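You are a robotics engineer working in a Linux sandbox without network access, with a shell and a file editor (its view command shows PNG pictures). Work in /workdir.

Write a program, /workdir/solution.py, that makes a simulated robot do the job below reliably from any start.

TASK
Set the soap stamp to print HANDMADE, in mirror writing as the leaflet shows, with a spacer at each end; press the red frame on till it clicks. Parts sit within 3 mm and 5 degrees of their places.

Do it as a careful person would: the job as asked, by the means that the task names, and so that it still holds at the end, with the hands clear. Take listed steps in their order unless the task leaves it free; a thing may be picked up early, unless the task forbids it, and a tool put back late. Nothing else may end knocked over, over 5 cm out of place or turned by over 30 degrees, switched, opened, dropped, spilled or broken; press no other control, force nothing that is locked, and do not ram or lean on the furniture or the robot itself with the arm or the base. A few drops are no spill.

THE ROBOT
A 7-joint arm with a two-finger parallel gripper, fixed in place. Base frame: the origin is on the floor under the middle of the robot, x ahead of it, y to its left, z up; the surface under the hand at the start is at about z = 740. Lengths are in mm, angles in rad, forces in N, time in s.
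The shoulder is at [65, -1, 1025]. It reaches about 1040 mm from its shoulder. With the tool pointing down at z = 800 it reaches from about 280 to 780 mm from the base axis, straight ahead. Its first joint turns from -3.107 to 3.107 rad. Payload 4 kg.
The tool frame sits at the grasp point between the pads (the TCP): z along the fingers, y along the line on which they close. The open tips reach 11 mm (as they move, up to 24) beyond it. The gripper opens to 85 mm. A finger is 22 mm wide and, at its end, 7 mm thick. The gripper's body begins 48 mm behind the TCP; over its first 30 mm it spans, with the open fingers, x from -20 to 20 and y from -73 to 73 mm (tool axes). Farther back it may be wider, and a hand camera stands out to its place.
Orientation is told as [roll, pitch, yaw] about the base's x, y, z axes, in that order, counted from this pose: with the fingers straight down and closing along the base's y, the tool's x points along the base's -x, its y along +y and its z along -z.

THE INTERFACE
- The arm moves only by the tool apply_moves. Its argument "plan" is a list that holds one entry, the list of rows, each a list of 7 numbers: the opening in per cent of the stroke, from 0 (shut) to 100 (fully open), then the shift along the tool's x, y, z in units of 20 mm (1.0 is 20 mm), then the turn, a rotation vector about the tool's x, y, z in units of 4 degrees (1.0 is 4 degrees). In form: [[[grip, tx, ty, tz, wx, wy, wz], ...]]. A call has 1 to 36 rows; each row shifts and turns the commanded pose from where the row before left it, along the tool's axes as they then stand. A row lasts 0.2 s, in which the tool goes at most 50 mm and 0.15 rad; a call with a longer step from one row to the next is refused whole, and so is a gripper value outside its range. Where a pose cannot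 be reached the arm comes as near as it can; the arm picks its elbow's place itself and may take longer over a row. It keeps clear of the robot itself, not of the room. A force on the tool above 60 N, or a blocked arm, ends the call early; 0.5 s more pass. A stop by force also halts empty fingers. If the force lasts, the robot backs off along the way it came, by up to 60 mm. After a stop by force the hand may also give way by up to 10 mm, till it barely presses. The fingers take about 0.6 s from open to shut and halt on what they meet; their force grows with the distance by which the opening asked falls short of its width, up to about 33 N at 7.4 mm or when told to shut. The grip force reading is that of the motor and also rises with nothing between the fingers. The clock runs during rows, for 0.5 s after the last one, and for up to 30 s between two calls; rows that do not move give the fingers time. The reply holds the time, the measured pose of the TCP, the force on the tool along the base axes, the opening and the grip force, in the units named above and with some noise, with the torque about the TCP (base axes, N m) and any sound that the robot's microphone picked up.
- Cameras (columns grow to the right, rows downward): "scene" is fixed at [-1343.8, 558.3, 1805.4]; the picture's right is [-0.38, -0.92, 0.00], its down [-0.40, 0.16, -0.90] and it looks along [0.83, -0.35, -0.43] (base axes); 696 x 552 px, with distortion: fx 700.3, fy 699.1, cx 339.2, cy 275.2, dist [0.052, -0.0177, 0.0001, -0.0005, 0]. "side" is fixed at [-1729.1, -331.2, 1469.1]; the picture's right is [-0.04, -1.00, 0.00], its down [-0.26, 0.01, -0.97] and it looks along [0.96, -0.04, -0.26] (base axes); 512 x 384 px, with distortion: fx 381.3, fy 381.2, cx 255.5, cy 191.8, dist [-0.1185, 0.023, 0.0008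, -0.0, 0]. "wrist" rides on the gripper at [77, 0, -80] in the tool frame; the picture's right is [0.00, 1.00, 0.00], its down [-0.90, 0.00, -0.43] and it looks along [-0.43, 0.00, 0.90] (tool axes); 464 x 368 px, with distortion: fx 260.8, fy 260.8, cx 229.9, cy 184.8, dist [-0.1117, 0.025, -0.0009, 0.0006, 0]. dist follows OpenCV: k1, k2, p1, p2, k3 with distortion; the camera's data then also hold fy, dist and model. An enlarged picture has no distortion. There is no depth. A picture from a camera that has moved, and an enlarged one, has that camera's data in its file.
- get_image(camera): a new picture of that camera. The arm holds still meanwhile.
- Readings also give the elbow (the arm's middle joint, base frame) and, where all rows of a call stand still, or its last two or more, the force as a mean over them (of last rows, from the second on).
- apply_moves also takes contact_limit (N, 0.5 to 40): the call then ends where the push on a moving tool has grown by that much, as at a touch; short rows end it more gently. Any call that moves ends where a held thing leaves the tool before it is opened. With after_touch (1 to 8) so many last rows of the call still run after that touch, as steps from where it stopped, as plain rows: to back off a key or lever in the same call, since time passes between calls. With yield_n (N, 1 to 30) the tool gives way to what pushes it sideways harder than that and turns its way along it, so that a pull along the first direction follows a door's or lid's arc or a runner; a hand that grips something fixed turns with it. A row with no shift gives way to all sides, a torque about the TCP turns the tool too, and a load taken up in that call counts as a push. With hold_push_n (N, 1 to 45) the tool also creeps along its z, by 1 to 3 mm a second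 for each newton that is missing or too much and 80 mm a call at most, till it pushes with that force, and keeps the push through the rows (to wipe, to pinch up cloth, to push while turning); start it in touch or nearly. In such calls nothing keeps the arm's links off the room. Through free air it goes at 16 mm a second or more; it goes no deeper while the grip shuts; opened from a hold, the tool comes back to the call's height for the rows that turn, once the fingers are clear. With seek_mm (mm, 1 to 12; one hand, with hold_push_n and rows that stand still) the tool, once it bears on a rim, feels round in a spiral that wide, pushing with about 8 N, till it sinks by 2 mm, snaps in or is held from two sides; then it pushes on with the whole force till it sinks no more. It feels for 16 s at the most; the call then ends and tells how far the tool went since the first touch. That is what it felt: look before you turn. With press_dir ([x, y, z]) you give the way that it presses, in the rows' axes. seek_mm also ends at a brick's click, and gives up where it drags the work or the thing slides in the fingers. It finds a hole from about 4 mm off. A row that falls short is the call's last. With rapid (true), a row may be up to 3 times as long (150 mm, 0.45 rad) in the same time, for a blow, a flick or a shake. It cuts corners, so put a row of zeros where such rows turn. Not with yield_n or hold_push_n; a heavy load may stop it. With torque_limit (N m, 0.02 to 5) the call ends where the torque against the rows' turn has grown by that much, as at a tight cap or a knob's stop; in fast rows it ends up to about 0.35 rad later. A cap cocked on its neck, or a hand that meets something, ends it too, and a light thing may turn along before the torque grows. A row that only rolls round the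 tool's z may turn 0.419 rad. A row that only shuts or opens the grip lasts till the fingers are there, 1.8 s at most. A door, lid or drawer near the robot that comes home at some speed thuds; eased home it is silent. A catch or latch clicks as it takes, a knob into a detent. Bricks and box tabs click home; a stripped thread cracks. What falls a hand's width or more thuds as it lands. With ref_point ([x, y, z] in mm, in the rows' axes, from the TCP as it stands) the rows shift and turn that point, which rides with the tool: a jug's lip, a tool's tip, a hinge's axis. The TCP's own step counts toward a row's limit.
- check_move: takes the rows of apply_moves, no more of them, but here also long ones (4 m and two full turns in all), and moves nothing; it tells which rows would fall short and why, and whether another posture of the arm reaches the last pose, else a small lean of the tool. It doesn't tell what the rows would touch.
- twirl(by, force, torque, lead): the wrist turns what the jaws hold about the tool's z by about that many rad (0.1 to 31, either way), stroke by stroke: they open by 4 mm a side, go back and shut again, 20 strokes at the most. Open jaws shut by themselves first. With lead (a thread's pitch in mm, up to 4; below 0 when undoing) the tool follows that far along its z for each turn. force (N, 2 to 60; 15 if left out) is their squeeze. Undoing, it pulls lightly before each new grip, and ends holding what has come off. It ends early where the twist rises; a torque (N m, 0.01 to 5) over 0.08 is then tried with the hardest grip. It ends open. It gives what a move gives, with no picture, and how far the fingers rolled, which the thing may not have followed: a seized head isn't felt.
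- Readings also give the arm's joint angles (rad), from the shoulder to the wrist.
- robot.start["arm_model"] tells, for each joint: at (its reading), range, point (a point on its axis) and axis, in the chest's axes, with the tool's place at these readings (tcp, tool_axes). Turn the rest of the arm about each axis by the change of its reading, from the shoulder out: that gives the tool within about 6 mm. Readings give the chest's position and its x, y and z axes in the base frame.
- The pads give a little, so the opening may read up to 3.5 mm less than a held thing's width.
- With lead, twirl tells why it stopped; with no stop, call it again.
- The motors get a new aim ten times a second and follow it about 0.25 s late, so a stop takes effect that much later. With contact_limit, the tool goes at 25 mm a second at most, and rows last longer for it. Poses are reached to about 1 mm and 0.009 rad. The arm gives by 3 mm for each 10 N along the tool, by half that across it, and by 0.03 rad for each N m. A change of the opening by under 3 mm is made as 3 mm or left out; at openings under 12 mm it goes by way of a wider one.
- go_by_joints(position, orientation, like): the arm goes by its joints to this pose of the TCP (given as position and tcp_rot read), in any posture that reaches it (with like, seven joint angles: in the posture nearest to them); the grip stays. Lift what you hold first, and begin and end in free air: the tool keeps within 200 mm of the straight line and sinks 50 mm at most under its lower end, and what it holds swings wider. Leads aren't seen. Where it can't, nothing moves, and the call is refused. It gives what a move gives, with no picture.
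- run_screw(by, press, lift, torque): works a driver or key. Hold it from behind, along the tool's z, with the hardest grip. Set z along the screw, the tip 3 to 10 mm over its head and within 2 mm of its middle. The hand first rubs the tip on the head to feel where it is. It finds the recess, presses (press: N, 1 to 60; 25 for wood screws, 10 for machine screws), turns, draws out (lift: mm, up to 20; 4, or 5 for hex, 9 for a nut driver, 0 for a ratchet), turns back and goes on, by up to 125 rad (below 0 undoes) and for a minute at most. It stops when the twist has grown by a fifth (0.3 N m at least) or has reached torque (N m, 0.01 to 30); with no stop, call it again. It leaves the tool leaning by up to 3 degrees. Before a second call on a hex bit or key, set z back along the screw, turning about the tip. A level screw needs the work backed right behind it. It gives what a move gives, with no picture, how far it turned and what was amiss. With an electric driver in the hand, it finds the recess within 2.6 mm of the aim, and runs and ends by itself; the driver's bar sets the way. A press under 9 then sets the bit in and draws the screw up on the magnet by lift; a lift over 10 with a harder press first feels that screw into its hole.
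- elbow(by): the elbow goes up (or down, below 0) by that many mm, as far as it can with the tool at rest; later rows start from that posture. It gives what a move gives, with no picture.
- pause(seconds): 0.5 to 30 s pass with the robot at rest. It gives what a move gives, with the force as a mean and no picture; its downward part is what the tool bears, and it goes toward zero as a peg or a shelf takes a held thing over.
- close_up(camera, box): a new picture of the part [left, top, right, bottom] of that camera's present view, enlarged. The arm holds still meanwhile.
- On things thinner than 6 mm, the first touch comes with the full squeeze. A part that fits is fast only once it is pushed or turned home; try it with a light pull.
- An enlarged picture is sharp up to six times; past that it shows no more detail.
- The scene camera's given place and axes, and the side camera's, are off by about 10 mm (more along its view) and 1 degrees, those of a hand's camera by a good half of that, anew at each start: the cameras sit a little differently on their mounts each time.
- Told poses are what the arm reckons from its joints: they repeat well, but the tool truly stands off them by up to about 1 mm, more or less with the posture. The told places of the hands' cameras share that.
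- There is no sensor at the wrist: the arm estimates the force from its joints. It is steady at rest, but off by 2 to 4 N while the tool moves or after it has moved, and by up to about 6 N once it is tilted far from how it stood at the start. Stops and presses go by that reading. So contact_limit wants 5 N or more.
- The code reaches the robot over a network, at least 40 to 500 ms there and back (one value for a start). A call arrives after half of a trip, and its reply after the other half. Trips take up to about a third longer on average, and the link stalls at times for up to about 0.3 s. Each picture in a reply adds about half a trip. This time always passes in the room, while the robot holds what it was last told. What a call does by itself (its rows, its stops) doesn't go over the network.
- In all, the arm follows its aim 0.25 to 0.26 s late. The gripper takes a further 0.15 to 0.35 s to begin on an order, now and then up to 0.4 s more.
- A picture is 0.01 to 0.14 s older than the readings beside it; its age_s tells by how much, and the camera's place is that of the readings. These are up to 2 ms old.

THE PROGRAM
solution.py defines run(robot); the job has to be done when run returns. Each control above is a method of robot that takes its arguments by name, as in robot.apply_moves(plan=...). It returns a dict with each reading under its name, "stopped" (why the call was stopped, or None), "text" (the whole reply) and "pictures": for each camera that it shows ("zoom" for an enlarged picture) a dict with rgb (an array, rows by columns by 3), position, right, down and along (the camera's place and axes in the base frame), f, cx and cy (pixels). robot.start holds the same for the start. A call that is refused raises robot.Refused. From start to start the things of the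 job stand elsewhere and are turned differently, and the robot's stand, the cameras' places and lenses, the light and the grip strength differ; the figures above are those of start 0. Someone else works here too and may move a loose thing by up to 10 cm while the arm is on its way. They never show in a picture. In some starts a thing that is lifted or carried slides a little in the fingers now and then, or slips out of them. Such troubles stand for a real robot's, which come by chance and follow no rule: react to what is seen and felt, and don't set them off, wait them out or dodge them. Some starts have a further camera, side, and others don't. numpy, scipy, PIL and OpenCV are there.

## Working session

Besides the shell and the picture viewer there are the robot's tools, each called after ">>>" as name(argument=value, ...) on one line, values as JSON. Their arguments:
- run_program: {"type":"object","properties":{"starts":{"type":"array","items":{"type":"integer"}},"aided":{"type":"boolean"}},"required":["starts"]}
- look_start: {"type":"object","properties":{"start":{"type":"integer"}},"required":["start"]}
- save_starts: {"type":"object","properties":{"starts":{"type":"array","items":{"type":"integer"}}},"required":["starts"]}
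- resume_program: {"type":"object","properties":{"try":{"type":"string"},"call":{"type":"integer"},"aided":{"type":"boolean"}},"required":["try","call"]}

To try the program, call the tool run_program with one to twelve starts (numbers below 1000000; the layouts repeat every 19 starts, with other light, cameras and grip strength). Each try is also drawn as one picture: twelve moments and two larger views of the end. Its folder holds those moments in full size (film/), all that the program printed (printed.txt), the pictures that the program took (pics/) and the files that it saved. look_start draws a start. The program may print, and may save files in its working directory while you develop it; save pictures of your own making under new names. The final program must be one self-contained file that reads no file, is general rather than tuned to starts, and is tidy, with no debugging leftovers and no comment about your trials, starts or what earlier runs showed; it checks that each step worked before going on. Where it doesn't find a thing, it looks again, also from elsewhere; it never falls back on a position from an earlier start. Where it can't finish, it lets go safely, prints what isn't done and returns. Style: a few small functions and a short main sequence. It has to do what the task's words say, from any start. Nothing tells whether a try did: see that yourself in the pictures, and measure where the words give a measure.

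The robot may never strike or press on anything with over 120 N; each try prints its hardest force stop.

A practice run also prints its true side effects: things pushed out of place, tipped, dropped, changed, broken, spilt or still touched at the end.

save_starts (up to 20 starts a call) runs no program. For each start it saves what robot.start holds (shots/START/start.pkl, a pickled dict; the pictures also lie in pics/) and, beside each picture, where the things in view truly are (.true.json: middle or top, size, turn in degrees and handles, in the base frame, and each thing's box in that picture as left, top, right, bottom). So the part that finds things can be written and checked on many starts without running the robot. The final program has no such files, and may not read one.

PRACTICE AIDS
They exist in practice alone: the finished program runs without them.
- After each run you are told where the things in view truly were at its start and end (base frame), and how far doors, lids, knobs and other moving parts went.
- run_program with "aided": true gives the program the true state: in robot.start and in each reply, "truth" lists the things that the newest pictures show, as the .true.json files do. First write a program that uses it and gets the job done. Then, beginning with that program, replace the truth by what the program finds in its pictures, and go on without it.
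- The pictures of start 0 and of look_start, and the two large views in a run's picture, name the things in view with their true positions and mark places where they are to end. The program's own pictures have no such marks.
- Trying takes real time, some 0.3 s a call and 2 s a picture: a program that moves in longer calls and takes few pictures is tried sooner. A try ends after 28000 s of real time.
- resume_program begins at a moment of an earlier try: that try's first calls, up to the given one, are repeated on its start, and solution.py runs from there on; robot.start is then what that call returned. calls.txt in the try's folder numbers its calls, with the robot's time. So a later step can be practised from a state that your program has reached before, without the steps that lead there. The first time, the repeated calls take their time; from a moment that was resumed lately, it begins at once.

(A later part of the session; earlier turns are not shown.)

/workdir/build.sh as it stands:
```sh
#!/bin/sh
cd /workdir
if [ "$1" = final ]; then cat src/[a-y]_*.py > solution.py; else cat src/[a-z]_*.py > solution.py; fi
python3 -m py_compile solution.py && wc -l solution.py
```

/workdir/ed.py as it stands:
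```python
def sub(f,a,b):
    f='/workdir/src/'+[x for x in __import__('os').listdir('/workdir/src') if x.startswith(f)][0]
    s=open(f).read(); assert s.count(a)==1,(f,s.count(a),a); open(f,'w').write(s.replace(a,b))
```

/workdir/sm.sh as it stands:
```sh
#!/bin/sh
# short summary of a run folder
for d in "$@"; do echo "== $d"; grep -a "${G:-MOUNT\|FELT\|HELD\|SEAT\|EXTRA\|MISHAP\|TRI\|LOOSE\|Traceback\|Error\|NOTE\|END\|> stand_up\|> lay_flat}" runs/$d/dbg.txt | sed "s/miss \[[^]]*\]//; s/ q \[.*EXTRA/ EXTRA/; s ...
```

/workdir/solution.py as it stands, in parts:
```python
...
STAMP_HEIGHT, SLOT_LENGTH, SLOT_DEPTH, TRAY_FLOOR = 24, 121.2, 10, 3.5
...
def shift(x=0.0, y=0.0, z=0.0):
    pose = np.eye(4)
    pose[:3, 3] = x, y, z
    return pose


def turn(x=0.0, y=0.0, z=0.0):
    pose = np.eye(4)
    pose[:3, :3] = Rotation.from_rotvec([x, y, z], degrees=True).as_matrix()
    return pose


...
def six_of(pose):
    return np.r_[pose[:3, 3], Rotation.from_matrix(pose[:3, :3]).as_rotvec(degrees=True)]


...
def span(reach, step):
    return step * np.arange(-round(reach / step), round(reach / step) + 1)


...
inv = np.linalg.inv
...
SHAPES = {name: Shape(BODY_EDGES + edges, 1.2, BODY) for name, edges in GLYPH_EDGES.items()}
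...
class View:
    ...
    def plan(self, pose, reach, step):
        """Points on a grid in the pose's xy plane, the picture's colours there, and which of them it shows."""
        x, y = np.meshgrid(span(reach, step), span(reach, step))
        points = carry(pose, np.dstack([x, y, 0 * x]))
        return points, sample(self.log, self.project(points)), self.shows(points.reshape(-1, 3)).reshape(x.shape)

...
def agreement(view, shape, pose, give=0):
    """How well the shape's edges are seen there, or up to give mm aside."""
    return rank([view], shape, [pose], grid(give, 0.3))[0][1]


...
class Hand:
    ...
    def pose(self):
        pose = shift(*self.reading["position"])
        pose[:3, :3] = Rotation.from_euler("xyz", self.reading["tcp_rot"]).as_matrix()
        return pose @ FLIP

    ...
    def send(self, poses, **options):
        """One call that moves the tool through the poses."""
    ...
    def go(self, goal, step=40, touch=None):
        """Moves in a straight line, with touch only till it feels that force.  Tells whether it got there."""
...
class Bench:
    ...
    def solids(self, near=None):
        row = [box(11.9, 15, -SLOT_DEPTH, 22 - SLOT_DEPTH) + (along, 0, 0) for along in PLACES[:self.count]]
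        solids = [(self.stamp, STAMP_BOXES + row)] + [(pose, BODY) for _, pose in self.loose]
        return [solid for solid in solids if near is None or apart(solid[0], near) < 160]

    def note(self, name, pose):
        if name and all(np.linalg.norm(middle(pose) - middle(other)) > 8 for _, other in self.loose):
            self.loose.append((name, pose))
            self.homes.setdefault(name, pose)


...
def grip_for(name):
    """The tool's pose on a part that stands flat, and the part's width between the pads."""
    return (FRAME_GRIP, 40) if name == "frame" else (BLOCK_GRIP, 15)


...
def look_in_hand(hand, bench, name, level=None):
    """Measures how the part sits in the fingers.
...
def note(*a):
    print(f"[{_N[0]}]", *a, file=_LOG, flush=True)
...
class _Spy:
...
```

>>> run_program(starts=[11,3,9,5], aided=true)

```text
start 11: the program ran to its end; ended at 612 s after 412 calls; force stops 0; side effects: none; picture: runs/012_start11/film.png
truly, at the start (base frame, mm): steel stamp block middle [530.0, 426.0, 755.0], turned -35.0 degrees; letter e block middle [698.0, 281.0, 756.0], turned -44.0 degrees; letter d block middle [660.0, 242.0, 756.0], turned -44.0 degrees; letter a block middle [721.0, 184.0, 756.0], turned -44.0 degrees; letter m block middle [637.0, 340.0, 756.0], turned -44.0 degrees; letter d block middle [758.0, 223.0, 756.0], turned -44.0 degrees; letter n block middle [600.0, 301.0, 756.0], turned -44.0 degrees; letter a block middle [728.0, 252.0, 756.0], turned -44.0 degrees; letter h block middle [690.0, 213.0, 756.0], turned -44.0 degrees; blank spacer middle [304.0, 551.0, 755.0], turned -8.0 degrees; blank spacer middle [363.0, 542.0, 755.0], turned -8.0 degrees; red keeper frame middle [341.0, 601.0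, 749.0], turned -8.0 degrees
truly, at the end (base frame, mm): steel stamp block middle [530.0, 426.0, 755.0], turned -35.0 degrees; letter e block middle [495.0, 450.0, 766.0], turned -35.0 degrees; letter d block middle [505.0, 444.0, 766.0], turned -35.0 degrees; letter a block middle [554.0, 410.0, 766.0], turned -35.0 degrees; letter m block middle [524.0, 430.0, 766.0], turned -35.0 degrees; letter d block middle [534.0, 424.0, 766.0], turned -35.0 degrees; letter n block middle [544.0, 417.0, 766.0], turned -35.0 degrees; letter a block middle [515.0, 437.0, 766.0], turned -35.0 degrees; letter h block middle [563.0, 403.0, 766.0], turned -35.0 degrees; blank spacer middle [574.0, 396.0, 765.0], turned -35.0 degrees; blank spacer middle [485.0, 457.0, 765.0], turned -35.0 degrees; red keeper frame middle [530.0, 426.0, 769.0], turned -35.0 degrees; letter l block middle [667.0, 310.0, 756.0], turned -44.0 degrees; letter t block middle [630.0, 272.0, 756.0], turned -44.0 degrees; type tray middle [679.0, 262.0, 745.0], turned -44.0 degrees; frame tray middle [338.0, 576.0, 745.0], turned -8.0 degrees
Trying again: the spacer sits badly in the fingers

start 3: the program ran to its end; ended at 584 s after 373 calls; force stops 0; side effects: none; picture: runs/012_start3/film.png
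truly, at the start (base frame, mm): steel stamp block middle [515.0, 426.0, 755.0], turned 120.0 degrees; letter e block middle [674.0, 251.0, 756.0], turned -45.0 degrees; letter d block middle [636.0, 212.0, 756.0], turned -45.0 degrees; letter a block middle [696.0, 153.0, 756.0], turned -45.0 degrees; letter m block middle [615.0, 310.0, 756.0], turned -45.0 degrees; letter d block middle [734.0, 191.0, 756.0], turned -45.0 degrees; letter n block middle [577.0, 272.0, 756.0], turned -45.0 degrees; letter a block middle [704.0, 221.0, 756.0], turned -45.0 degrees; letter h block middle [666.0, 183.0, 756.0], turned -45.0 degrees; blank spacer middle [230.0, 560.0, 755.0], turned -44.0 degrees; blank spacer middle [273.0, 518.0, 755.0], turned -44.0 degrees; red keeper frame middle [290.0, 579.0, 749.0], turned -44.0 degrees; letter t block middle [607.0, 242.0, 756.0], turned -45.0 degrees; letter l block middle [645.0, 280.0, 756.0], turned -45.0 degrees; type tray middle [655.0, 231.0, 745.0], turned -45.0 degrees
truly, at the end (base frame, mm): steel stamp block middle [516.0, 426.0, 755.0], turned 120.0 degrees; letter e block middle [495.0, 463.0, 766.0], turned -60.0 degrees; letter d block middle [500.0, 453.0, 766.0], turned -60.0 degrees; letter a block middle [530.0, 402.0, 766.0], turned -60.0 degrees; letter m block middle [512.0, 432.0, 766.0], turned -60.0 degrees; letter d block middle [518.0, 422.0, 766.0], turned -60.0 degrees; letter n block middle [524.0, 412.0, 766.0], turned -60.0 degrees; letter a block middle [506.0, 443.0, 766.0], turned -60.0 degrees; letter h block middle [536.0, 391.0, 766.0], turned -60.0 degrees; blank spacer middle [542.0, 380.0, 765.0], turned -61.0 degrees; blank spacer middle [488.0, 473.0, 765.0], turned -60.0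 degrees; red keeper frame middle [516.0, 426.0, 769.0], turned -60.0 degrees; letter l block middle [645.0, 280.0, 756.0], turned -45.0 degrees; letter t block middle [606.0, 242.0, 756.0], turned -45.0 degrees; leaflet middle [702.0, 609.0, 873.0], turned -47.0 degrees; type tray middle [655.0, 231.0, 745.0], turned -45.0 degrees

start 9: the program ran to its end; ended at 749 s after 495 calls; force stops 0; side effects: none; picture: runs/012_start9/film.png
truly, at the start (base frame, mm): steel stamp block middle [456.0, 363.0, 755.0], turned 77.0 degrees; letter e block middle [665.0, 177.0, 756.0], turned -45.0 degrees; letter d block middle [626.0, 139.0, 756.0], turned -45.0 degrees; letter a block middle [686.0, 79.0, 756.0], turned -45.0 degrees; letter m block middle [605.0, 236.0, 756.0], turned -45.0 degrees; letter d block middle [724.0, 117.0, 756.0], turned -45.0 degrees; letter n block middle [567.0, 198.0, 756.0], turned -45.0 degrees; letter a block middle [694.0, 147.0, 756.0], turned -45.0 degrees; letter h block middle [656.0, 109.0, 756.0], turned -45.0 degrees; blank spacer middle [279.0, 522.0, 755.0], turned -33.0 degrees; blank spacer middle [330.0, 490.0, 755.0], turned -33.0 degrees; red keeper frame middle [334.0, 552.0, 749.0], turned -33.0 degrees; letter t block middle [597.0, 168.0, 756.0], turned -45.0 degrees; type tray middle [645.0, 158.0, 745.0], turned -45.0 degrees; letter l block middle [635.0, 206.0, 756.0], turned -45.0 degrees; wing nut middle [856.0, 78.0, 758.0], turned -135.0 degrees
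truly, at the end (base frame, mm): steel stamp block middle [456.0, 364.0, 755.0], turned 77.0 degrees; letter e block middle [466.0, 405.0, 766.0], turned -103.0 degrees; letter d block middle [464.0, 394.0, 766.0], turned -103.0 degrees; letter a block middle [450.0, 336.0, 766.0], turned -103.0 degrees; letter m block middle [458.0, 371.0, 766.0], turned -103.0 degrees; letter d block middle [455.0, 359.0, 766.0], turned -103.0 degrees; letter n block middle [453.0, 348.0, 766.0], turned -103.0 degrees; letter a block middle [461.0, 382.0, 766.0], turned -103.0 degrees; letter h block middle [447.0, 325.0, 766.0], turned -103.0 degrees; blank spacer middle [469.0, 417.0, 765.0], turned -103.0 degrees; blank spacer middle [444.0, 311.0, 765.0], turned -103.0 degrees; red keeper frame middle [456.0, 364.0, 769.0], turned -103.0 degrees; frame tray middle [321.0, 532.0, 745.0], turned -33.0 degrees; letter l block middle [635.0, 206.0, 756.0], turned -45.0 degrees; letter t block middle [597.0, 168.0, 756.0], turned -45.0 degrees; leaflet middle [717.0, 522.0, 873.0], turned -61.0 degrees
Trying again: the spacer sits badly in the fingers
Trying again: the spacer sits badly in the fingers

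start 5: the program ran to its end; ended at 611 s after 400 calls; force stops 0; side effects: none; picture: runs/012_start5/film.png
truly, at the start (base frame, mm): steel stamp block middle [540.0, 348.0, 755.0], turned -34.0 degrees; letter e block middle [701.0, 143.0, 756.0], turned -48.0 degrees; letter d block middle [661.0, 106.0, 756.0], turned -48.0 degrees; letter a block middle [717.0, 44.0, 756.0], turned -48.0 degrees; letter m block middle [644.0, 205.0, 756.0], turned -48.0 degrees; letter d block middle [757.0, 81.0, 756.0], turned -48.0 degrees; letter n block middle [604.0, 168.0, 756.0], turned -48.0 degrees; letter a block middle [729.0, 112.0, 756.0], turned -48.0 degrees; letter h block middle [689.0, 75.0, 756.0], turned -48.0 degrees; blank spacer middle [308.0, 465.0, 755.0], turned -24.0 degrees; blank spacer middle [362.0, 441.0, 755.0], turned -24.0 degrees; red keeper frame middle [357.0, 503.0, 749.0], turned -24.0 degrees; letter t block middle [632.0, 137.0, 756.0], turned -48.0 degrees; type tray middle [681.0, 124.0, 745.0], turned -48.0 degrees; letter l block middle [672.0, 174.0, 756.0], turned -48.0 degrees
truly, at the end (base frame, mm): steel stamp block middle [540.0, 348.0, 755.0], turned -34.0 degrees; letter e block middle [505.0, 372.0, 766.0], turned -35.0 degrees; letter d block middle [515.0, 366.0, 766.0], turned -35.0 degrees; letter a block middle [564.0, 332.0, 766.0], turned -35.0 degrees; letter m block middle [534.0, 352.0, 766.0], turned -35.0 degrees; letter d block middle [544.0, 345.0, 766.0], turned -35.0 degrees; letter n block middle [554.0, 339.0, 766.0], turned -35.0 degrees; letter a block middle [525.0, 359.0, 766.0], turned -35.0 degrees; letter h block middle [574.0, 325.0, 766.0], turned -35.0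 degrees; blank spacer middle [585.0, 318.0, 765.0], turned -34.0 degrees; blank spacer middle [495.0, 379.0, 765.0], turned -35.0 degrees; red keeper frame middle [540.0, 348.0, 769.0], turned -34.0 degrees; leaflet middle [730.0, 515.0, 873.0], turned -43.0 degrees; letter l block middle [672.0, 174.0, 756.0], turned -48.0 degrees; letter t block middle [632.0, 137.0, 756.0], turned -48.0 degrees; frame tray middle [347.0, 480.0, 745.0], turned -24.0 degrees
Trying again: a part slipped out of the fingers
```

```bash
cd /workdir; G='MOUNT\|FELT\|HELD sp\|HELD fr\|SEAT [sH]\|EXTRA\|MISHAP\|TRI\|LOOSE\|Traceback\|Error\|END\|> stand_up\|> lay_flat' ./sm.sh 012_start11 012_start3 012_start9 012_start5
```

```text
== 012_start11
[26] FELT 763.5 seen 762.8705806364309
[26] MOUNT [ 5.89 -0.88 3.45 -0.65 -0.04 0.24] [530.86 425.81 763.5 0. 0. -34.72]
[56] HELD spacer [ 0. 0.14 0.4 0. 0.73 -0. ] 0.72 at [-50.5 0.38 21.09]
[61] HELD spacer level [-1.1 0.1 1.38 -0.12 0.85 -0.16] 0.76 at [-51.42 0.37 -10.01]
[68] SEAT spacer [ 0.3 0.3 -0. ] 0.92 True
[288] SEAT H [-0.6 0.3 -2. ] 0.91 True
[302] HELD spacer [ 0.62 0.13 -0.25 0. 0.43 -0. ] 0.80 at [58.09 18.79 20.42]
[307] HELD spacer level [-0.38 0.09 1.31 -0.16 0.53 -0.1 ] 0.64 at [57.11 19.54 -0.01]
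[310] HELD spacer [ 0.15 0.06 0.54 -0.16 0.41 -0.11] 0.77 at [53.78 -0.49 20.07]
[315] MISHAP look_in_hand the spacer sits badly in the fingers [579.5 392.4 788.9]
[326] SEAT H [-0.6 0.3 -0. ] 0.92 True
[345] HELD spacer [ 0.62 0.11 -0.28 0. -0.34 0. ] 0.80 at [58.16 19.27 19.81]
[350] HELD spacer level [-0.57 0.09 1.76 -0.08 -0.22 -0.06] 0.70 at [56.35 19.73 0.01]
[353] HELD spacer [-0.04 0.06 0.88 -0.08 -1.53 -0.06] 0.87 at [53.16 -0.77 20.33]
[358] HELD spacer level [-0.13 0.07 0.96 -0.26 -1.46 -0.1 ] 0.63 at [ 53.41 0.39 -10. ]
[365] SEAT spacer [-0.9 0. -0. ] 0.75 True
[378] TRI [372, 374, 376, 378] [341.95 601.01 753.65] tilt 0 score 0.97
[394] HELD frame [ 0.24 -0.16 -0.45 -0. -0.03 -0.28] 0.93 at [ 0.7 -0.32 20.65]
[409] move 2 [531.9 427.7 798.3] F [0.2, 2.7, 18.4] w 18.9 t 606.5 EXTRA ['heard: snap']
[412] END real 856
== 012_start3
[26] FELT 763.2 seen 763.9786172638183
[26] MOUNT [ 2.9 -4.1 -7.57 0.1 0.2 0.1 ] [515.34 425.3 763.2 0. 0. -60.47]
[56] HELD spacer [ 0.6 -0.14 0.72 0. -0.71 0. ] 0.80 at [-50.06 0.32 21.03]
[61] HELD spacer level [-0.45 -0.08 1.72 0.03 -0.68 0.02] 0.76 at [-52.28 0.12 -9.99]
[68] SEAT spacer [ 0. -0.3 -0. ] 0.88 True
[288] SEAT H [-0.6 -0.6 -0. ] 0.91 True
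[302] HELD spacer [-0. -0.05 0.58 -0. -0.45 -0. ] 0.82 at [58.22 18.84 21.1 ]
[307] HELD spacer level [-1.11 -0.06 2.44 -0. -0.43 0.04] 0.67 at [56.5 19.99 0.01]
[310] HELD spacer [-0.64 -0.06 2.15 -0. -1.58 0.04] 0.76 at [53.74 -0.26 20.88]
[315] HELD spacer level [-0.51 -0.08 1.26 -0.01 -1.55 0.05] 0.71 at [ 53.09 0.32 -10. ]
[322] SEAT spacer [-1.8 0.9 2. ] 0.72 True
[339] TRI [333, 335, 337, 339] [290.56 577.72 752.67] tilt 2 score 0.96
[355] HELD frame [ 0.05 -0.32 -1.25 0. -0.07 -0.18] 0.89 at [ 0.08 -0.39 19.15]
[371] move 2 [515.8 425.7 797.4] F [-5.6, -6.0, 27.1] w 21.1 t 579.4 EXTRA ['heard: snap']
[372] move 11 40 [514.9 424.8 802.9] F [0.5, -0.2, 0.5] w 23.7 t 581.2 EXTRA ['stopped in row 7: the held thing left the tool; the commande']
[373] END real 843
== 012_start9
[26] FELT 762.9 seen 763.7872721421254
[26] MOUNT [ -5. -1.86 -11. -0.23 -0.08 0.46] [ 454.95 363.79 762.9 -0. -0. -103.35]
[63] HELD spacer [ 0. -0.39 1.64 -0. 0.7 0. ] 0.69 at [-51.04 -0.29 22.64]
[68] HELD spacer level [-0.01 -0.4 1.62 0.01 0.73 0.1 ] 0.61 at [-51.09 0.19 -10.01]
[75] SEAT spacer [ 0. -0.3 0. ] 0.89 True
[283] SEAT H [-0.3 0. -0. ] 0.91 True
[314] HELD spacer [ 0.58 -0.37 0.25 0. -0.35 0. ] 0.70 at [57.71 18.85 20.85]
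[319] HELD spacer level [ 0.34 -0.37 0.69 0.01 -0.31 0.03] 0.69 at [56.71 19.19 0. ]
[322] HELD spacer [ 0.91 -0.39 -0.33 0.01 -1.19 0.04] 0.79 at [53.06 -0.07 20.21]
[327] MISHAP look_in_hand the spacer sits badly in the fingers [442. 306.8 788.5]
[331] move 13 7 [333.6 487.7 778.7] F [-1.4, 1.4, 2.6] w 14.8 t 497.4 EXTRA ['stopped in row 13: the force on the tool changed by as much ']
[338] SEAT H [-0.3 -0. 0. ] 0.91 True
[371] HELD spacer [ 0.59 -0.36 1.1 0. 0.25 -0. ] 0.69 at [58.12 19.12 21.89]
[376] HELD spacer level [ 0.57 -0.35 1.1 0.01 0.33 0.05] 0.69 at [56.79 19.25 -0. ]
[379] HELD spacer [ 1.12 -0.36 0.13 0.01 0.48 0.05] 0.70 at [53.28 -0.34 19.61]
[384] MISHAP look_in_hand the spacer sits badly in the fingers [442.3 307.8 788.1]
[395] SEAT H [-0.3 -0. 0. ] 0.90 True
[428] HELD spacer [ 0.59 -0.33 -0.01 -0. -0.37 -0. ] 0.78 at [57.85 18.79 21.19]
[433] HELD spacer level [ 0.15 -0.32 0.97 0.03 -0.38 0.12] 0.66 at [56.58 19.42 0.01]
[436] HELD spacer [ 0.72 -0.37 -0.19 0.03 -0.72 0.12] 0.76 at [53.18 0.41 19.74]
[441] HELD spacer level [-0.37 -0.47 1.02 0.01 -0.74 0.12] 0.41 at [51.6 0.25 -9.99]
[448] SEAT spacer [0. 0. 2.] 0.75 True
[461] TRI [455, 457, 459, 461] [332.89 553.07 752.31] tilt 1 score 0.96
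[477] HELD frame [ 1.25 -0.03 -2. 0. -1.17 -0.42] 0.87 at [ 1.75 -0.12 18.6 ]
[492] move 2 [455.9 364. 796.8] F [-4.0, -6.2, 24.8] w 23.5 t 743.2 EXTRA ['heard: snap']
[495] END real 1051
== 012_start5
[26] FELT 763.8000000000001 seen 763.6649172844699
[26] MOUNT [-3.89 1.27 -4.02 -0.11 0.27 0.86] [541.34 347.61 763.8 0. 0. -34.48]
[49] HELD spacer [ 0.59 0.07 -0.61 0. -0.78 0. ] 0.88 at [-49.62 0.61 19.78]
[54] HELD spacer level [-1.13 0.14 1.63 0.05 -0.84 -0.08] 0.71 at [-52.9 0.47 -9.98]
[61] SEAT spacer [ 0. -0.3 2. ] 0.86 True
[161] move 4 [648.9 199.9 821.6] F [-0.7, 0.9, -0.2] w 0.0 t 236.6 EXTRA ['stopped in row 4: the held thing left the tool; the commande']
[161] MISHAP take a part slipped out of the fingers [648.9 199.9 821.6]
[177] TRI [171, 173, 175, 177] [650.28 208.6 754.92] tilt 2 score 0.75
[178] LOOSE N L T H M
[314] SEAT H [-0.6 0.3 0. ] 0.91 True
[331] HELD spacer [ 0.61 0.06 0.42 0. -0.59 -0. ] 0.87 at [58.7 18. 21.42]
[336] HELD spacer level [-0.32 0.04 1.95 0. -0.58 -0.04] 0.60 at [56.39 19.51 0.01]
[339] HELD spacer [-0.32 0.07 1.36 0. -0.32 -0.04] 0.67 at [53.24 -0.68 20.32]
[344] HELD spacer level [-0.53 0.07 1.68 0.03 -0.31 -0.06] 0.57 at [ 52.64 0.45 -10. ]
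[351] SEAT spacer [0. 0.3 0. ] 0.76 True
[366] TRI [360, 362, 364, 366] [358.85 503.04 754.03] tilt 1 score 0.96
[382] HELD frame [-0.19 0.37 -0.84 0. -0.24 -0.05] 0.91 at [-0.02 0.99 19.86]
[397] move 2 [543. 349.6 797.8] F [-2.0, -0.2, 20.7] w 24.5 t 605.9 EXTRA ['heard: snap']
[398] move 10 40 [542.5 349.1 798. ] F [-1.5, -0.1, 0.7] w 23.1 t 607.1 EXTRA ['stopped in row 1: the held thing left the tool; the commande']
[400] END real 818
```

```bash
cd /workdir; python3 - <<'E'
from ed import sub
sub('g','''            look_in_hand(hand, bench, name, bench.stamp[2, 3] - SLOT_DEPTH)
            hand.send([bench.stamp @ shift(entry, 0, 0.6 - SLOT_DEPTH) @ inv(hand.held)] * 2)
            hand.go(bench.stamp @ shift(home, 0, 0.6 - SLOT_DEPTH) @ inv(hand.held), step=1, touch=10)
''','''            eased = shift(z=hand.pose[2, 3] + 0.8 - hand.aim[2, 3]) @ hand.aim
            hand.send([eased] * 2)
            hand.go(shift(*bench.stamp[:3, :3] @ (home - entry, -aside, 0)) @ eased, step=1, touch=10)
''')
sub('g','''    if level is None:
        slack = (5, 0.5, 6, 0, 3, 0.5) if name == "frame" else (0, 0.5, 9, 0, 0.5, 0)
        poses = [view.tool @ shift(z=20) @ turn(y=pitch) @ shift(z=-20) @ hand.held for pitch in span(18, 2)]
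    else:
        slack, poses = (5, 0.5, 0, 0, 0, 0), [shift(z=level - part[2, 3]) @ part]
        view.screens += bench.solids(part)
''','''    if level is None:
        slack, step = ((5, 0.5, 6, 0, 3, 0.5), 2) if name == "frame" else ((0, 0.5, 9, 0, 0.5, 0), 6)
        poses = [view.tool @ shift(z=20) @ turn(y=pitch) @ shift(z=-20) @ hand.held for pitch in span(18, step)]
    else:
        slack, poses = (5, 0.5, 0, 0, 0, 0), [shift(z=level - part[2, 3]) @ part]
''')
sub('g','def look_in_hand(hand, bench, name, level=None)','def look_in_hand(hand, name, level=None)')
sub('g','    look_in_hand(hand, bench, name)\n','    look_in_hand(hand, name)\n')
sub('g','look_in_hand(hand, bench, name, bench.stamp[2, 3])','look_in_hand(hand, name, bench.stamp[2, 3])')
sub('z','''_REC.append(("fit", v.id, a[2], v.tool @ h, agreement(v, SHAPES[a[2]], v.tool @ h), v.mount))
            note("HELD", a[2], "level" if len(a) > 3 else "", six_of(grip_for(a[2])[0] @ h),''','''_REC.append(("fit", v.id, a[1], v.tool @ h, agreement(v, SHAPES[a[1]], v.tool @ h), v.mount))
            note("HELD", a[1], "level" if len(a) > 2 else "", six_of(grip_for(a[1])[0] @ h),''')
E
cat > soak.py <<'E'


# ================= PRACTICE DROPS =================
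_SOAK = dict(p=%P%, pf=%PF%, seed=%SEED%, left=%N%, plan=None, calls=0)
_pick0 = pick
def pick(hand, bench, name, pose):
    if "rng" not in _SOAK: _SOAK["rng"] = np.random.default_rng(int(abs(bench.stamp[0, 3]) // 5) * 1000 + _SOAK["seed"])
    g = _SOAK["rng"]; _SOAK["plan"] = None
    if name == "frame": want = g.random() < _SOAK["pf"]; _SOAK["pf"] *= 0.7
    else: want = g.random() < _SOAK["p"] and _SOAK["left"] > 0
    if want: _SOAK.update(plan=g.choice(%KINDS%), calls=0, name=name)
    _pick0(hand, bench, name, pose)
def _apply(self, plan, **o):
    hand, g, kind = _S.get("hand"), _SOAK.get("rng"), _SOAK["plan"]
    if hand is None or hand.held is None or kind is None: return self._r.apply_moves(plan=plan, **o)
    _SOAK["calls"] += 1; rows = plan[0]; n = _SOAK["calls"]; k = None
    import inspect; stack = [f.function for f in inspect.stack(0)]
    if kind == "lift" and n == 2: k = int(g.integers(len(rows) // 2, len(rows)))
    if kind == "carry" and n == 3: k = int(g.integers(0, len(rows)))
    if kind == "end" and n == 3: k = max(0, len(rows) - int(g.integers(1, 4)))
    if kind == "over" and "lower_onto" in stack and "travel" in stack: k = int(g.integers(0, len(rows)))
    if kind == "down" and "lower_onto" in stack and "land" in stack: k = int(g.integers(0, len(rows)))
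    if k is None: return self._r.apply_moves(plan=plan, **o)
    _SOAK["plan"] = None; _SOAK["left"] -= 1; w = (hand.reading["width"] + 4) / 0.85
    rows = [[r[0] if i < k - 1 else w, *r[1:]] for i, r in enumerate(rows[:k + 2])]
    self._r.apply_moves(plan=[rows + [[w, 0, 0, 0, 0, 0, 0]]])
    r = dict(self._r.apply_moves(plan=[[[0, 0, 0, 0, 0, 0, 0]] * 2])); r["stopped"] = "the held thing left the tool"; r["width"] = 0.0; _N[0] += 1
    note("NOTE DROP", _SOAK["name"], kind, r["position"])
    return r
_Spy.apply_moves = _apply
E
cat > soak.sh <<'E'
#!/bin/sh
# soak.sh P PF SEED N KINDS
cd /workdir; ./build.sh
sed "s/%P%/$1/; s/%PF%/$2/; s/%SEED%/$3/; s/%N%/$4/; s/%KINDS%/${5:-['lift','carry','carry','end','end','over','over','down']}/" soak.py >> solution.py
python3 -m py_compile solution.py
E
chmod +x soak.sh; ./soak.sh 0.4 0.8 1 4; tail -30 solution.py | head -8
```

```text
1136 solution.py


# ================= PRACTICE DROPS =================
_SOAK = dict(p=0.4, pf=0.8, seed=1, left=4, plan=None, calls=0)
_pick0 = pick
def pick(hand, bench, name, pose):
    if "rng" not in _SOAK: _SOAK["rng"] = np.random.default_rng(int(abs(bench.stamp[0, 3]) // 5) * 1000 + _SOAK["seed"])
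    g = _SOAK["rng"]; _SOAK["plan"] = None
```

>>> run_program(starts=[0,2,4,6], aided=true)

```text
start 0: the program ran to its end; ended at 1220 s after 630 calls; force stops 0; side effects: none; picture: runs/013_start0/film.png
truly, at the start (base frame, mm): steel stamp block middle [389.0, 411.0, 755.0], turned 54.0 degrees; letter e block middle [568.0, 228.0, 756.0], turned -34.0 degrees; letter d block middle [538.0, 183.0, 756.0], turned -34.0 degrees; letter a block middle [608.0, 136.0, 756.0], turned -34.0 degrees; letter m block middle [499.0, 274.0, 756.0], turned -34.0 degrees; letter d block middle [638.0, 181.0, 756.0], turned -34.0 degrees; letter n block middle [469.0, 230.0, 756.0], turned -34.0 degrees; letter a block middle [603.0, 204.0, 756.0], turned -34.0 degrees; letter h block middle [573.0, 159.0, 756.0], turned -34.0 degrees; blank spacer middle [167.0, 492.0, 755.0], turned -50.0 degrees; blank spacer middle [206.0, 446.0, 755.0], turned -50.0 degrees; red keeper frame middle [228.0, 505.0, 749.0], turned -50.0 degrees; frame tray middle [209.0, 489.0, 745.0], turned -50.0 degrees; washcloth middle [41.0, 702.0, 761.0], its own corners [[114.0, 695.0, 743.0], [9.0, 676.0, 743.0], [-89.0, 733.0, 749.0], [127.0, 793.0, 745.0]], 40% lying open
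truly, at the end (base frame, mm): steel stamp block middle [389.0, 411.0, 755.0], turned 54.0 degrees; letter e block middle [414.0, 446.0, 766.0], turned -126.0 degrees; letter d block middle [408.0, 436.0, 766.0], turned -126.0 degrees; letter a block middle [373.0, 388.0, 766.0], turned -126.0 degrees; letter m block middle [393.0, 417.0, 766.0], turned -126.0 degrees; letter d block middle [386.0, 407.0, 766.0], turned -126.0 degrees; letter n block middle [380.0, 398.0, 766.0], turned -126.0 degrees; letter a block middle [400.0, 427.0, 766.0], turned -126.0 degrees; letter h block middle [366.0, 379.0, 766.0], turned -126.0 degrees; blank spacer middle [422.0, 455.0, 765.0], turned -126.0 degrees; blank spacer middle [357.0, 368.0, 765.0], turned -128.0 degrees; red keeper frame middle [389.0, 411.0, 769.0], turned -127.0 degrees; frame tray middle [211.0, 490.0, 745.0], turned -49.0 degrees; leaflet middle [558.0, 587.0, 873.0], turned -38.0 degrees; letter l block middle [534.0, 251.0, 756.0], turned -34.0 degrees; letter t block middle [503.0, 206.0, 756.0], turned -34.0 degrees
Trying again: a part slipped out of the fingers
Trying again: a part slipped out of the fingers
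Trying again: a part slipped out of the fingers
Trying again: a part slipped out of the fingers
Trying again: a part slipped out of the fingers
Trying again: a part slipped out of the fingers
Trying again: a part slipped out of the fingers

start 2: the program ran to its end; ended at 287 s after 163 calls; force stops 0; side effects: none; picture: runs/013_start2/film.png
truly, at the start (base frame, mm): steel stamp block middle [486.0, 402.0, 755.0], turned 48.0 degrees; letter e block middle [660.0, 253.0, 756.0], turned -45.0 degrees; letter d block middle [622.0, 215.0, 756.0], turned -45.0 degrees; letter a block middle [682.0, 156.0, 756.0], turned -45.0 degrees; letter m block middle [601.0, 313.0, 756.0], turned -45.0 degrees; letter d block middle [720.0, 194.0, 756.0], turned -45.0 degrees; letter n block middle [563.0, 274.0, 756.0], turned -45.0 degrees; letter a block middle [690.0, 223.0, 756.0], turned -45.0 degrees; letter h block middle [652.0, 185.0, 756.0], turned -45.0 degrees; blank spacer middle [257.0, 534.0, 755.0], turned -50.0 degrees; blank spacer middle [295.0, 487.0, 755.0], turned -50.0 degrees; red keeper frame middle [318.0, 546.0, 749.0], turned -50.0 degrees; frame tray middle [299.0, 530.0, 745.0], turned -50.0 degrees; letter t block middle [593.0, 245.0, 756.0], turned -45.0 degrees; letter l block middle [631.0, 283.0, 756.0], turned -45.0 degrees; type tray middle [641.0, 234.0, 745.0], turned -45.0 degrees
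truly, at the end (base frame, mm): steel stamp block middle [486.0, 402.0, 755.0], turned 48.0 degrees; letter e block middle [660.0, 253.0, 756.0], turned -45.0 degrees; letter d block middle [622.0, 215.0, 756.0], turned -45.0 degrees; letter a block middle [682.0, 156.0, 756.0], turned -45.0 degrees; letter m block middle [601.0, 313.0, 756.0], turned -45.0 degrees; letter d block middle [720.0, 194.0, 756.0], turned -45.0 degrees; letter n block middle [563.0, 274.0, 756.0], turned -45.0 degrees; letter a block middle [690.0, 223.0, 756.0], turned -45.0 degrees; letter h block middle [652.0, 185.0, 756.0], turned -45.0 degrees; blank spacer middle [520.0, 438.0, 786.0], turned -132.0 degrees; blank spacer middle [521.0, 441.0, 765.0], turned -132.0 degrees; red keeper frame middle [318.0, 546.0, 749.0], turned -50.0 degrees; type tray middle [641.0, 234.0, 745.0], turned -45.0 degrees; letter t block middle [593.0, 245.0, 756.0], turned -45.0 degrees; letter l block middle [631.0, 283.0, 756.0], turned -45.0 degrees; wing nut middle [856.0, 149.0, 758.0], turned -135.0 degrees
Trying again: a part slipped out of the fingers
Trying again: a part slipped out of the fingers
Not done: no loose spacer was found; 0 of 10 blocks are set and the frame is not on

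start 4: the program ran to its end; ended at 2575 s after 1930 calls; force stops 0; side effects: none; picture: runs/013_start4/film.png
truly, at the start (base frame, mm): steel stamp block middle [441.0, 374.0, 755.0], turned -125.0 degrees; letter e block middle [621.0, 130.0, 756.0], turned -54.0 degrees; letter d block middle [577.0, 98.0, 756.0], turned -54.0 degrees; letter a block middle [626.0, 30.0, 756.0], turned -54.0 degrees; letter m block middle [572.0, 198.0, 756.0], turned -54.0 degrees; letter d block middle [670.0, 61.0, 756.0], turned -54.0 degrees; letter n block middle [528.0, 167.0, 756.0], turned -54.0 degrees; letter a block middle [645.0, 95.0, 756.0], turned -54.0 degrees; letter h block middle [601.0, 64.0, 756.0], turned -54.0 degrees; blank spacer middle [211.0, 477.0, 755.0], turned -35.0 degrees; blank spacer middle [260.0, 442.0, 755.0], turned -35.0 degrees; red keeper frame middle [267.0, 504.0, 749.0], turned -35.0 degrees; letter t block middle [553.0, 132.0, 756.0], turned -54.0 degrees; letter l block middle [597.0, 164.0, 756.0], turned -54.0 degrees; frame tray middle [253.0, 484.0, 745.0], turned -35.0 degrees; type tray middle [599.0, 114.0, 745.0], turned -54.0 degrees
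truly, at the end (base frame, mm): steel stamp block middle [441.0, 375.0, 755.0], turned -125.0 degrees; letter e block middle [349.0, 270.0, 752.0], turned 137.0 degrees; letter d block middle [577.0, 98.0, 756.0], turned -54.0 degrees; letter a block middle [626.0, 30.0, 756.0], turned -54.0 degrees; letter m block middle [572.0, 198.0, 756.0], turned -54.0 degrees; letter d block middle [670.0, 61.0, 756.0], turned -54.0 degrees; letter n block middle [528.0, 167.0, 756.0], turned -54.0 degrees; letter a block middle [645.0, 95.0, 756.0], turned -54.0 degrees; letter h block middle [601.0, 64.0, 756.0], turned -54.0 degrees; blank spacer middle [473.0, 419.0, 765.0], turned -125.0 degrees; blank spacer middle [463.0, 406.0, 760.0], turned 67.0 degrees; red keeper frame middle [267.0, 504.0, 749.0], turned -35.0 degrees; leaflet middle [617.0, 553.0, 873.0], turned -41.0 degrees; frame tray middle [253.0, 484.0, 745.0], turned -35.0 degrees; letter l block middle [597.0, 164.0, 756.0], turned -54.0 degrees; letter t block middle [553.0, 132.0, 756.0], turned -54.0 degrees
Trying again: a part slipped out of the fingers
Trying again: the E does not go into the slot
Trying again: a part slipped out of the fingers
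Trying again: a part slipped out of the fingers
Trying again: the E does not go into the slot
Trying again: a part slipped out of the fingers
Trying again: something is in the fingers' way
Trying again: the E does not go into the slot
Trying again: the E does not go into the slot
Trying again: the E does not go into the slot
Trying again: the E does not go into the slot
Trying again: the E does not go into the slot
Trying again: the E does not go into the slot
Trying again: the E does not go into the slot
Trying again: the E does not go into the slot
Trying again: the E does not go into the slot
Trying again: the E does not go into the slot
Trying again: the E does not go into the slot
Trying again: the E does not go into the slot
Trying again: the E does not go into the slot
Trying again: the E does not go into the slot
Trying again: the E does not go into the slot
Trying again: the E does not go into the slot
Trying again: the E does not go into the slot
Trying again: the E does not go into the slot
Trying again: the E does not go into the slot
Trying again: the E does not go into the slot
Trying again: the E does not go into the slot
Not done: too much went wrong; 1 of 10 blocks are set and the frame is not on

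start 6: the program ran to its end; ended at 1146 s after 644 calls; force stops 0; side effects: none; picture: runs/013_start6/film.png
truly, at the start (base frame, mm): steel stamp block middle [438.0, 405.0, 755.0], turned 64.0 degrees; letter e block middle [589.0, 256.0, 756.0], turned -37.0 degrees; letter d block middle [556.0, 213.0, 756.0], turned -37.0 degrees; letter a block middle [623.0, 162.0, 756.0], turned -37.0 degrees; letter m block middle [522.0, 307.0, 756.0], turned -37.0 degrees; letter d block middle [656.0, 205.0, 756.0], turned -37.0 degrees; letter n block middle [490.0, 264.0, 756.0], turned -37.0 degrees; letter a block middle [623.0, 230.0, 756.0], turned -37.0 degrees; letter h block middle [590.0, 187.0, 756.0], turned -37.0 degrees; blank spacer middle [196.0, 551.0, 755.0], turned -62.0 degrees; blank spacer middle [224.0, 498.0, 755.0], turned -62.0 degrees; red keeper frame middle [258.0, 551.0, 749.0], turned -62.0 degrees; frame tray middle [236.0, 539.0, 745.0], turned -62.0 degrees
truly, at the end (base frame, mm): steel stamp block middle [439.0, 405.0, 755.0], turned 64.0 degrees; letter e block middle [458.0, 446.0, 766.0], turned -116.0 degrees; letter d block middle [453.0, 435.0, 766.0], turned -116.0 degrees; letter a block middle [427.0, 381.0, 766.0], turned -116.0 degrees; letter m block middle [443.0, 413.0, 766.0], turned -116.0 degrees; letter d block middle [438.0, 403.0, 766.0], turned -116.0 degrees; letter n block middle [432.0, 392.0, 766.0], turned -116.0 degrees; letter a block middle [448.0, 424.0, 766.0], turned -116.0 degrees; letter h block middle [421.0, 370.0, 766.0], turned -116.0 degrees; blank spacer middle [415.0, 356.0, 765.0], turned -116.0 degrees; blank spacer middle [327.0, 318.0, 751.0],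 turned -44.0 degrees; red keeper frame middle [439.0, 405.0, 769.0], turned -116.0 degrees; letter l block middle [556.0, 281.0, 756.0], turned -37.0 degrees; letter t block middle [523.0, 238.0, 756.0], turned -37.0 degrees; type tray middle [573.0, 234.0, 745.0], turned -37.0 degrees; leaflet middle [585.0, 634.0, 873.0], turned -57.0 degrees
Trying again: a part slipped out of the fingers
Trying again: a part slipped out of the fingers
Trying again: a part slipped out of the fingers
Trying again: a part slipped out of the fingers
Trying again: a part slipped out of the fingers
Trying again: a part slipped out of the fingers
Trying again: a part slipped out of the fingers
```

```bash
cd /workdir; export G='NOTE\|SEAT.*False\|EXTRA\|MISHAP\|TRI\|LOOSE\|Traceback\|Error\|END\|> stand_up\|> lay_flat'; ./sm.sh 013_start0 013_start2 013_start6; ./sm.sh 013_start4 | head -40
```

```text
== 013_start0
[87] NOTE DROP E end [407.5, 438.1, 822.2]
[88] MISHAP insert a part slipped out of the fingers [407.5 438.1 822.2]
[99] TRI [93, 95, 97, 99] [412.97 440.34 767.6 ] tilt 58 score 0.81
[99] LOOSE N M L T D H A D A block
[101] > stand_up [406.43 446.99 761.77 55.11 22.17 41.2 ] real 207
[126] TRI [120, 122, 124, 126] [302.92 303.96 750.79] tilt 0 score 0.88
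[127] LOOSE N M L T D H A D A E
[213] NOTE DROP M carry [417.4, 376.4, 821.6]
[214] MISHAP insert a part slipped out of the fingers [417.4 376.4 821.6]
[227] TRI [221, 223, 225, 227] [434.1 360.99 750.82] tilt 0 score 0.78
[228] LOOSE N L T H D A M
[339] NOTE DROP H carry [490.1, 274.1, 821.3]
[340] MISHAP insert a part slipped out of the fingers [490.1 274.1 821.3]
[355] TRI [349, 351, 353, 355] [510.47 245.61 755.16] tilt 0 score 0.86
[356] LOOSE L T H
[356] > stand_up [510.27 245.57 744.16 0. 0. -72. ] real 833
[381] TRI [375, 377, 379, 381] [306.25 301.89 750.59] tilt 0 score 0.86
[382] LOOSE L T H
[393] NOTE DROP H carry [331.0, 335.3, 822.2]
[394] MISHAP insert a part slipped out of the fingers [331. 335.3 822.2]
[405] TRI [399, 401, 403, 405] [315.43 317.16 750.93] tilt 0 score 0.81
[406] LOOSE L T H
[499] TRI [493, 495, 497, 499] [227.39 505.1 754.66] tilt 0 score 0.97
[514] NOTE DROP frame over [388.6, 412.0, 810.1]
[515] MISHAP lower_onto a part slipped out of the fingers [388.6 412. 810.1]
[525] TRI [519, 521, 523, 525] [388.41 411.48 775.37] tilt 3 score 0.95
[535] NOTE DROP frame lift [387.9, 412.1, 810.5]
[536] MISHAP take a part slipped out of the fingers [387.9 412.1 810.5]
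[546] TRI [540, 542, 544, 546] [388.58 411.52 774.67] tilt 1 score 0.96
[561] NOTE DROP frame over [391.6, 411.6, 815.1]
[562] MISHAP lower_onto a part slipped out of the fingers [391.6 411.6 815.1]
[563] move 7 [389.1 411.8 839.8] F [-0.3, 1.1, 0.3] w 0.0 t 1079.0 EXTRA ['stopped in row 3: the held thing left the tool; the commande']
[572] TRI [566, 568, 570, 572] [374.19 421.99 781.41] tilt 34 score 0.93
[572] > lay_flat [ 379.18 418.32 772.32 18.93 -37.52 -121.65] 1.00 real 1561
[596] TRI [590, 592, 594, 596] [225.41 503.65 754.66] tilt 0 score 0.97
[627] move 2 [388.4 411.4 797.6] F [-5.1, -6.1, 29.7] w 23.7 t 1214.1 EXTRA ['heard: snap']
[630] END real 1727
== 013_start2
[58] NOTE DROP spacer down [516.3, 435.9, 801.2]
[59] MISHAP lower_onto a part slipped out of the fingers [516.3 435.9 801.2]
[77] NOTE DROP spacer over [516.1, 436.1, 820.9]
[78] MISHAP lower_onto a part slipped out of the fingers [516.1 436.1 820.9]
[79] move 7 [516.3 435.6 841.9] F [0.6, 0.4, 1.2] w 0.0 t 137.4 EXTRA ['stopped in row 3: the held thing left the tool; the commande']
[163] END real 318
== 013_start6
[46] NOTE DROP spacer lift [227.4, 493.2, 821.7]
[47] MISHAP take a part slipped out of the fingers [227.4 493.2 821.7]
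[60] TRI [53, 56, 58, 60] [196.45 551.1 754.2 ] tilt 0 score 0.71
[61] LOOSE N M L spacer
[67] TRI [54, 63, 65, 67] [225.02 498.03 754.46] tilt 0 score 0.75
[68] LOOSE N M L spacer spacer
[119] NOTE DROP E over [452.9, 434.7, 820.2]
[120] MISHAP lower_onto a part slipped out of the fingers [452.9 434.7 820.2]
[131] TRI [125, 127, 129, 131] [454.52 441.38 768.68] tilt 17 score 0.78
[131] LOOSE N M L spacer D T A D H A block
[133] > stand_up [ 457.64 440.71 758.15 14.21 -14.08 -113.88] real 262
[158] TRI [152, 154, 156, 158] [339.72 307.42 750.67] tilt 0 score 0.84
[159] LOOSE N M L spacer D T A D H A E
[172] NOTE DROP E over [453.4, 434.5, 821.0]
[173] MISHAP lower_onto a part slipped out of the fingers [453.4 434.5 821. ]
[184] TRI [178, 180, 182, 184] [455.7 439.36 764.52] tilt 1 score 0.68
[184] LOOSE N M L spacer D T A D H A block
[186] > stand_up [455.47 439.39 753.52 0.8 0.94 63.98] real 389
[196] move 3 [456.3 438.5 826.1] F [2.0, 1.8, -0.3] w 0.0 t 362.9 EXTRA ['stopped in row 3: the held thing left the tool; the commande']
[196] MISHAP take a part slipped out of the fingers [456.3 438.5 826.1]
[207] TRI [201, 203, 205, 207] [454.46 436.21 764.73] tilt 0 score 0.71
[207] LOOSE N M L spacer D T A D H A block
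[209] > stand_up [ 454.38 436.22 753.73 -0.38 0.32 -114.57] real 463
[234] TRI [228, 230, 232, 234] [339.49 306.75 749.93] tilt 0 score 0.81
[235] LOOSE N M L spacer D T A D H A E
[298] NOTE DROP A over [443.1, 413.1, 820.2]
[299] MISHAP lower_onto a part slipped out of the fingers [443.1 413.1 820.2]
[310] TRI [304, 306, 308, 310] [445.8 418.55 764.47] tilt 2 score 0.67
[310] LOOSE N M L spacer T D H A block
[312] > stand_up [ 445.4 418.53 753.48 -2.18 1.23 -115.58] real 724
[323] move 10 [419.2 358.3 826.7] F [1.4, 2.1, 0.0] w 0.0 t 605.7 EXTRA ['stopped in row 4: the held thing left the tool; the commande']
[323] MISHAP put_down a part slipped out of the fingers [419.2 358.3 826.7]
[334] TRI [328, 330, 332, 334] [425.88 377.65 764.68] tilt 0 score 0.81
[334] LOOSE N M L spacer T D H A block
[336] > stand_up [425.92 377.68 753.68 0.24 -0.1 -56.25] real 791
[361] TRI [355, 357, 359, 361] [381. 275.34 750.53] tilt 1 score 0.82
[362] LOOSE N M L spacer T D H A A
[560] TRI [554, 556, 558, 560] [258.85 550.94 753.83] tilt 0 score 0.98
[575] NOTE DROP frame over [439.3, 405.3, 811.9]
[576] move 2 [439.3 405.3 811.9] F [0.4, 2.2, 3.9] w 0.0 t 1016.8 EXTRA ['stopped in row 2: the held thing left the tool; the commande']
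[576] MISHAP lower_onto a part slipped out of the fingers [439.3 405.3 811.9]
[586] TRI [580, 582, 584, 586] [398.05 421.32 759.78] tilt 44 score 0.96
[586] > lay_flat [ 404.94 417.98 751.88 27.74 -44.25 -109.23] 1.00 real 1477
[610] TRI [604, 606, 608, 610] [258.6 550.93 754.24] tilt 0 score 0.98
[641] move 2 [439.5 404.1 797.6] F [-3.8, -5.7, 27.0] w 23.7 t 1140.1 EXTRA ['heard: snap']
[644] END real 1607
== 013_start4
[56] NOTE DROP spacer down [467.2, 411.0, 803.5]
[57] MISHAP lower_onto a part slipped out of the fingers [467.2 411. 803.5]
[118] move 13 7 [461.1 401.4 800.5] F [0.8, -0.5, 3.1] w 14.8 t 157.5 EXTRA ['stopped in row 7: the force on the tool changed by as much a']
[126] move 13 7 [461.1 401.3 800.4] F [0.5, -0.3, 1.0] w 14.8 t 165.3 EXTRA ['stopped in row 7: the force on the tool changed by as much a']
[134] move 13 7 [459.5 401.1 800.3] F [0.6, -0.3, 1.9] w 14.8 t 172.9 EXTRA ['stopped in row 5: the force on the tool changed by as much a']
[142] move 13 7 [461.6 400.4 800.2] F [-0.2, -0.2, 2.7] w 14.8 t 180.7 EXTRA ['stopped in row 7: the force on the tool changed by as much a']
[150] move 13 7 [459.2 401.7 800.4] F [1.7, 0.6, 1.5] w 14.8 t 188.8 EXTRA ['stopped in row 7: the force on the tool changed by as much a']
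[151] MISHAP insert the E does not go into the slot [459.1 401.3 819.8]
[180] NOTE DROP E over [459.9, 401.5, 819.5]
[181] MISHAP lower_onto a part slipped out of the fingers [459.9 401.5 819.5]
[192] TRI [186, 188, 190, 192] [468.74 403.65 776.12] tilt 0 score 0.78
[192] LOOSE M L T N H D A D A block
[194] > stand_up [ 468.75 403.67 765.12 0.13 0.08 -124.28] real 325
[219] TRI [213, 215, 217, 219] [341.92 276.16 750.26] tilt 0 score 0.86
[220] LOOSE M L T N H D A D A E
[231] NOTE DROP E end [460.1, 400.6, 821.2]
[232] MISHAP insert a part slipped out of the fingers [460.1 400.6 821.2]
[243] TRI [237, 239, 241, 243] [460.6 398.07 775.98] tilt 0 score 0.80
[243] LOOSE M L T N H D A D A block
[245] > stand_up [ 460.62 398.08 764.98 0.16 -0.02 -125.67] real 459
[270] TRI [264, 266, 268, 270] [347.4 270.56 750.32] tilt 0 score 0.84
[271] LOOSE M L T N H D A D A E
[288] move 13 7 [460.5 401.3 799.7] F [-0.3, -0.1, 1.4] w 15.2 t 464.5 EXTRA ['stopped in row 6: the force on the tool changed by as much a']
[296] move 13 7 [460.7 401.1 800.1] F [0.0, -0.3, 2.4] w 15.2 t 472.2 EXTRA ['stopped in row 6: the force on the tool changed by as much a']
[304] move 13 7 [459.9 401. 799.9] F [1.2, -0.5, 1.0] w 14.8 t 479.8 EXTRA ['stopped in row 6: the force on the tool changed by as much a']
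[312] move 13 7 [461.1 400.1 799.7] F [0.9, -0.7, 2.2] w 14.8 t 487.4 EXTRA ['stopped in row 5: the force on the tool changed by as much a']
[320] move 13 7 [458.9 402.1 799.8] F [-0.7, -1.5, 2.0] w 14.8 t 495.0 EXTRA ['stopped in row 6: the force on the tool changed by as much a']
[321] MISHAP insert the E does not go into the slot [459. 401.3 818.8]
[357] NOTE DROP E down [460.2, 401.1, 810.3]
[358] MISHAP lower_onto a part slipped out of the fingers [460.2 401.1 810.3]
[360] move 3 [422.6 348.7 922.2] F [-0.6, -0.1, -0.2] w 85.0 t 552.4 EXTRA ['heard: thud']
[370] TRI [363, 366, 368, 370] [433.7 366.62 763.16] tilt 56 score 0.82
[370] LOOSE M L T N H D A D A block
[376] TRI [364, 372, 374, 376] [442.62 360.42 756.24] tilt 123 score 0.77
[376] LOOSE M L T N H D A D A block block
[378] > stand_up [435.1 365.7 762.3 37.39 118.88 -20.34] real 786
[403] TRI [397, 399, 401, 403] [336.93 280.47 744.87] tilt 91 score 0.86
[403] LOOSE M L T N H D A D A block block
[424] move 24 [345.2 271.8 849.4] F [1.1, 0.2, 1.6] w 22.6 t 719.3 EXTRA ['out of reach, approached as far as the arm can: row 21 (row ']
```

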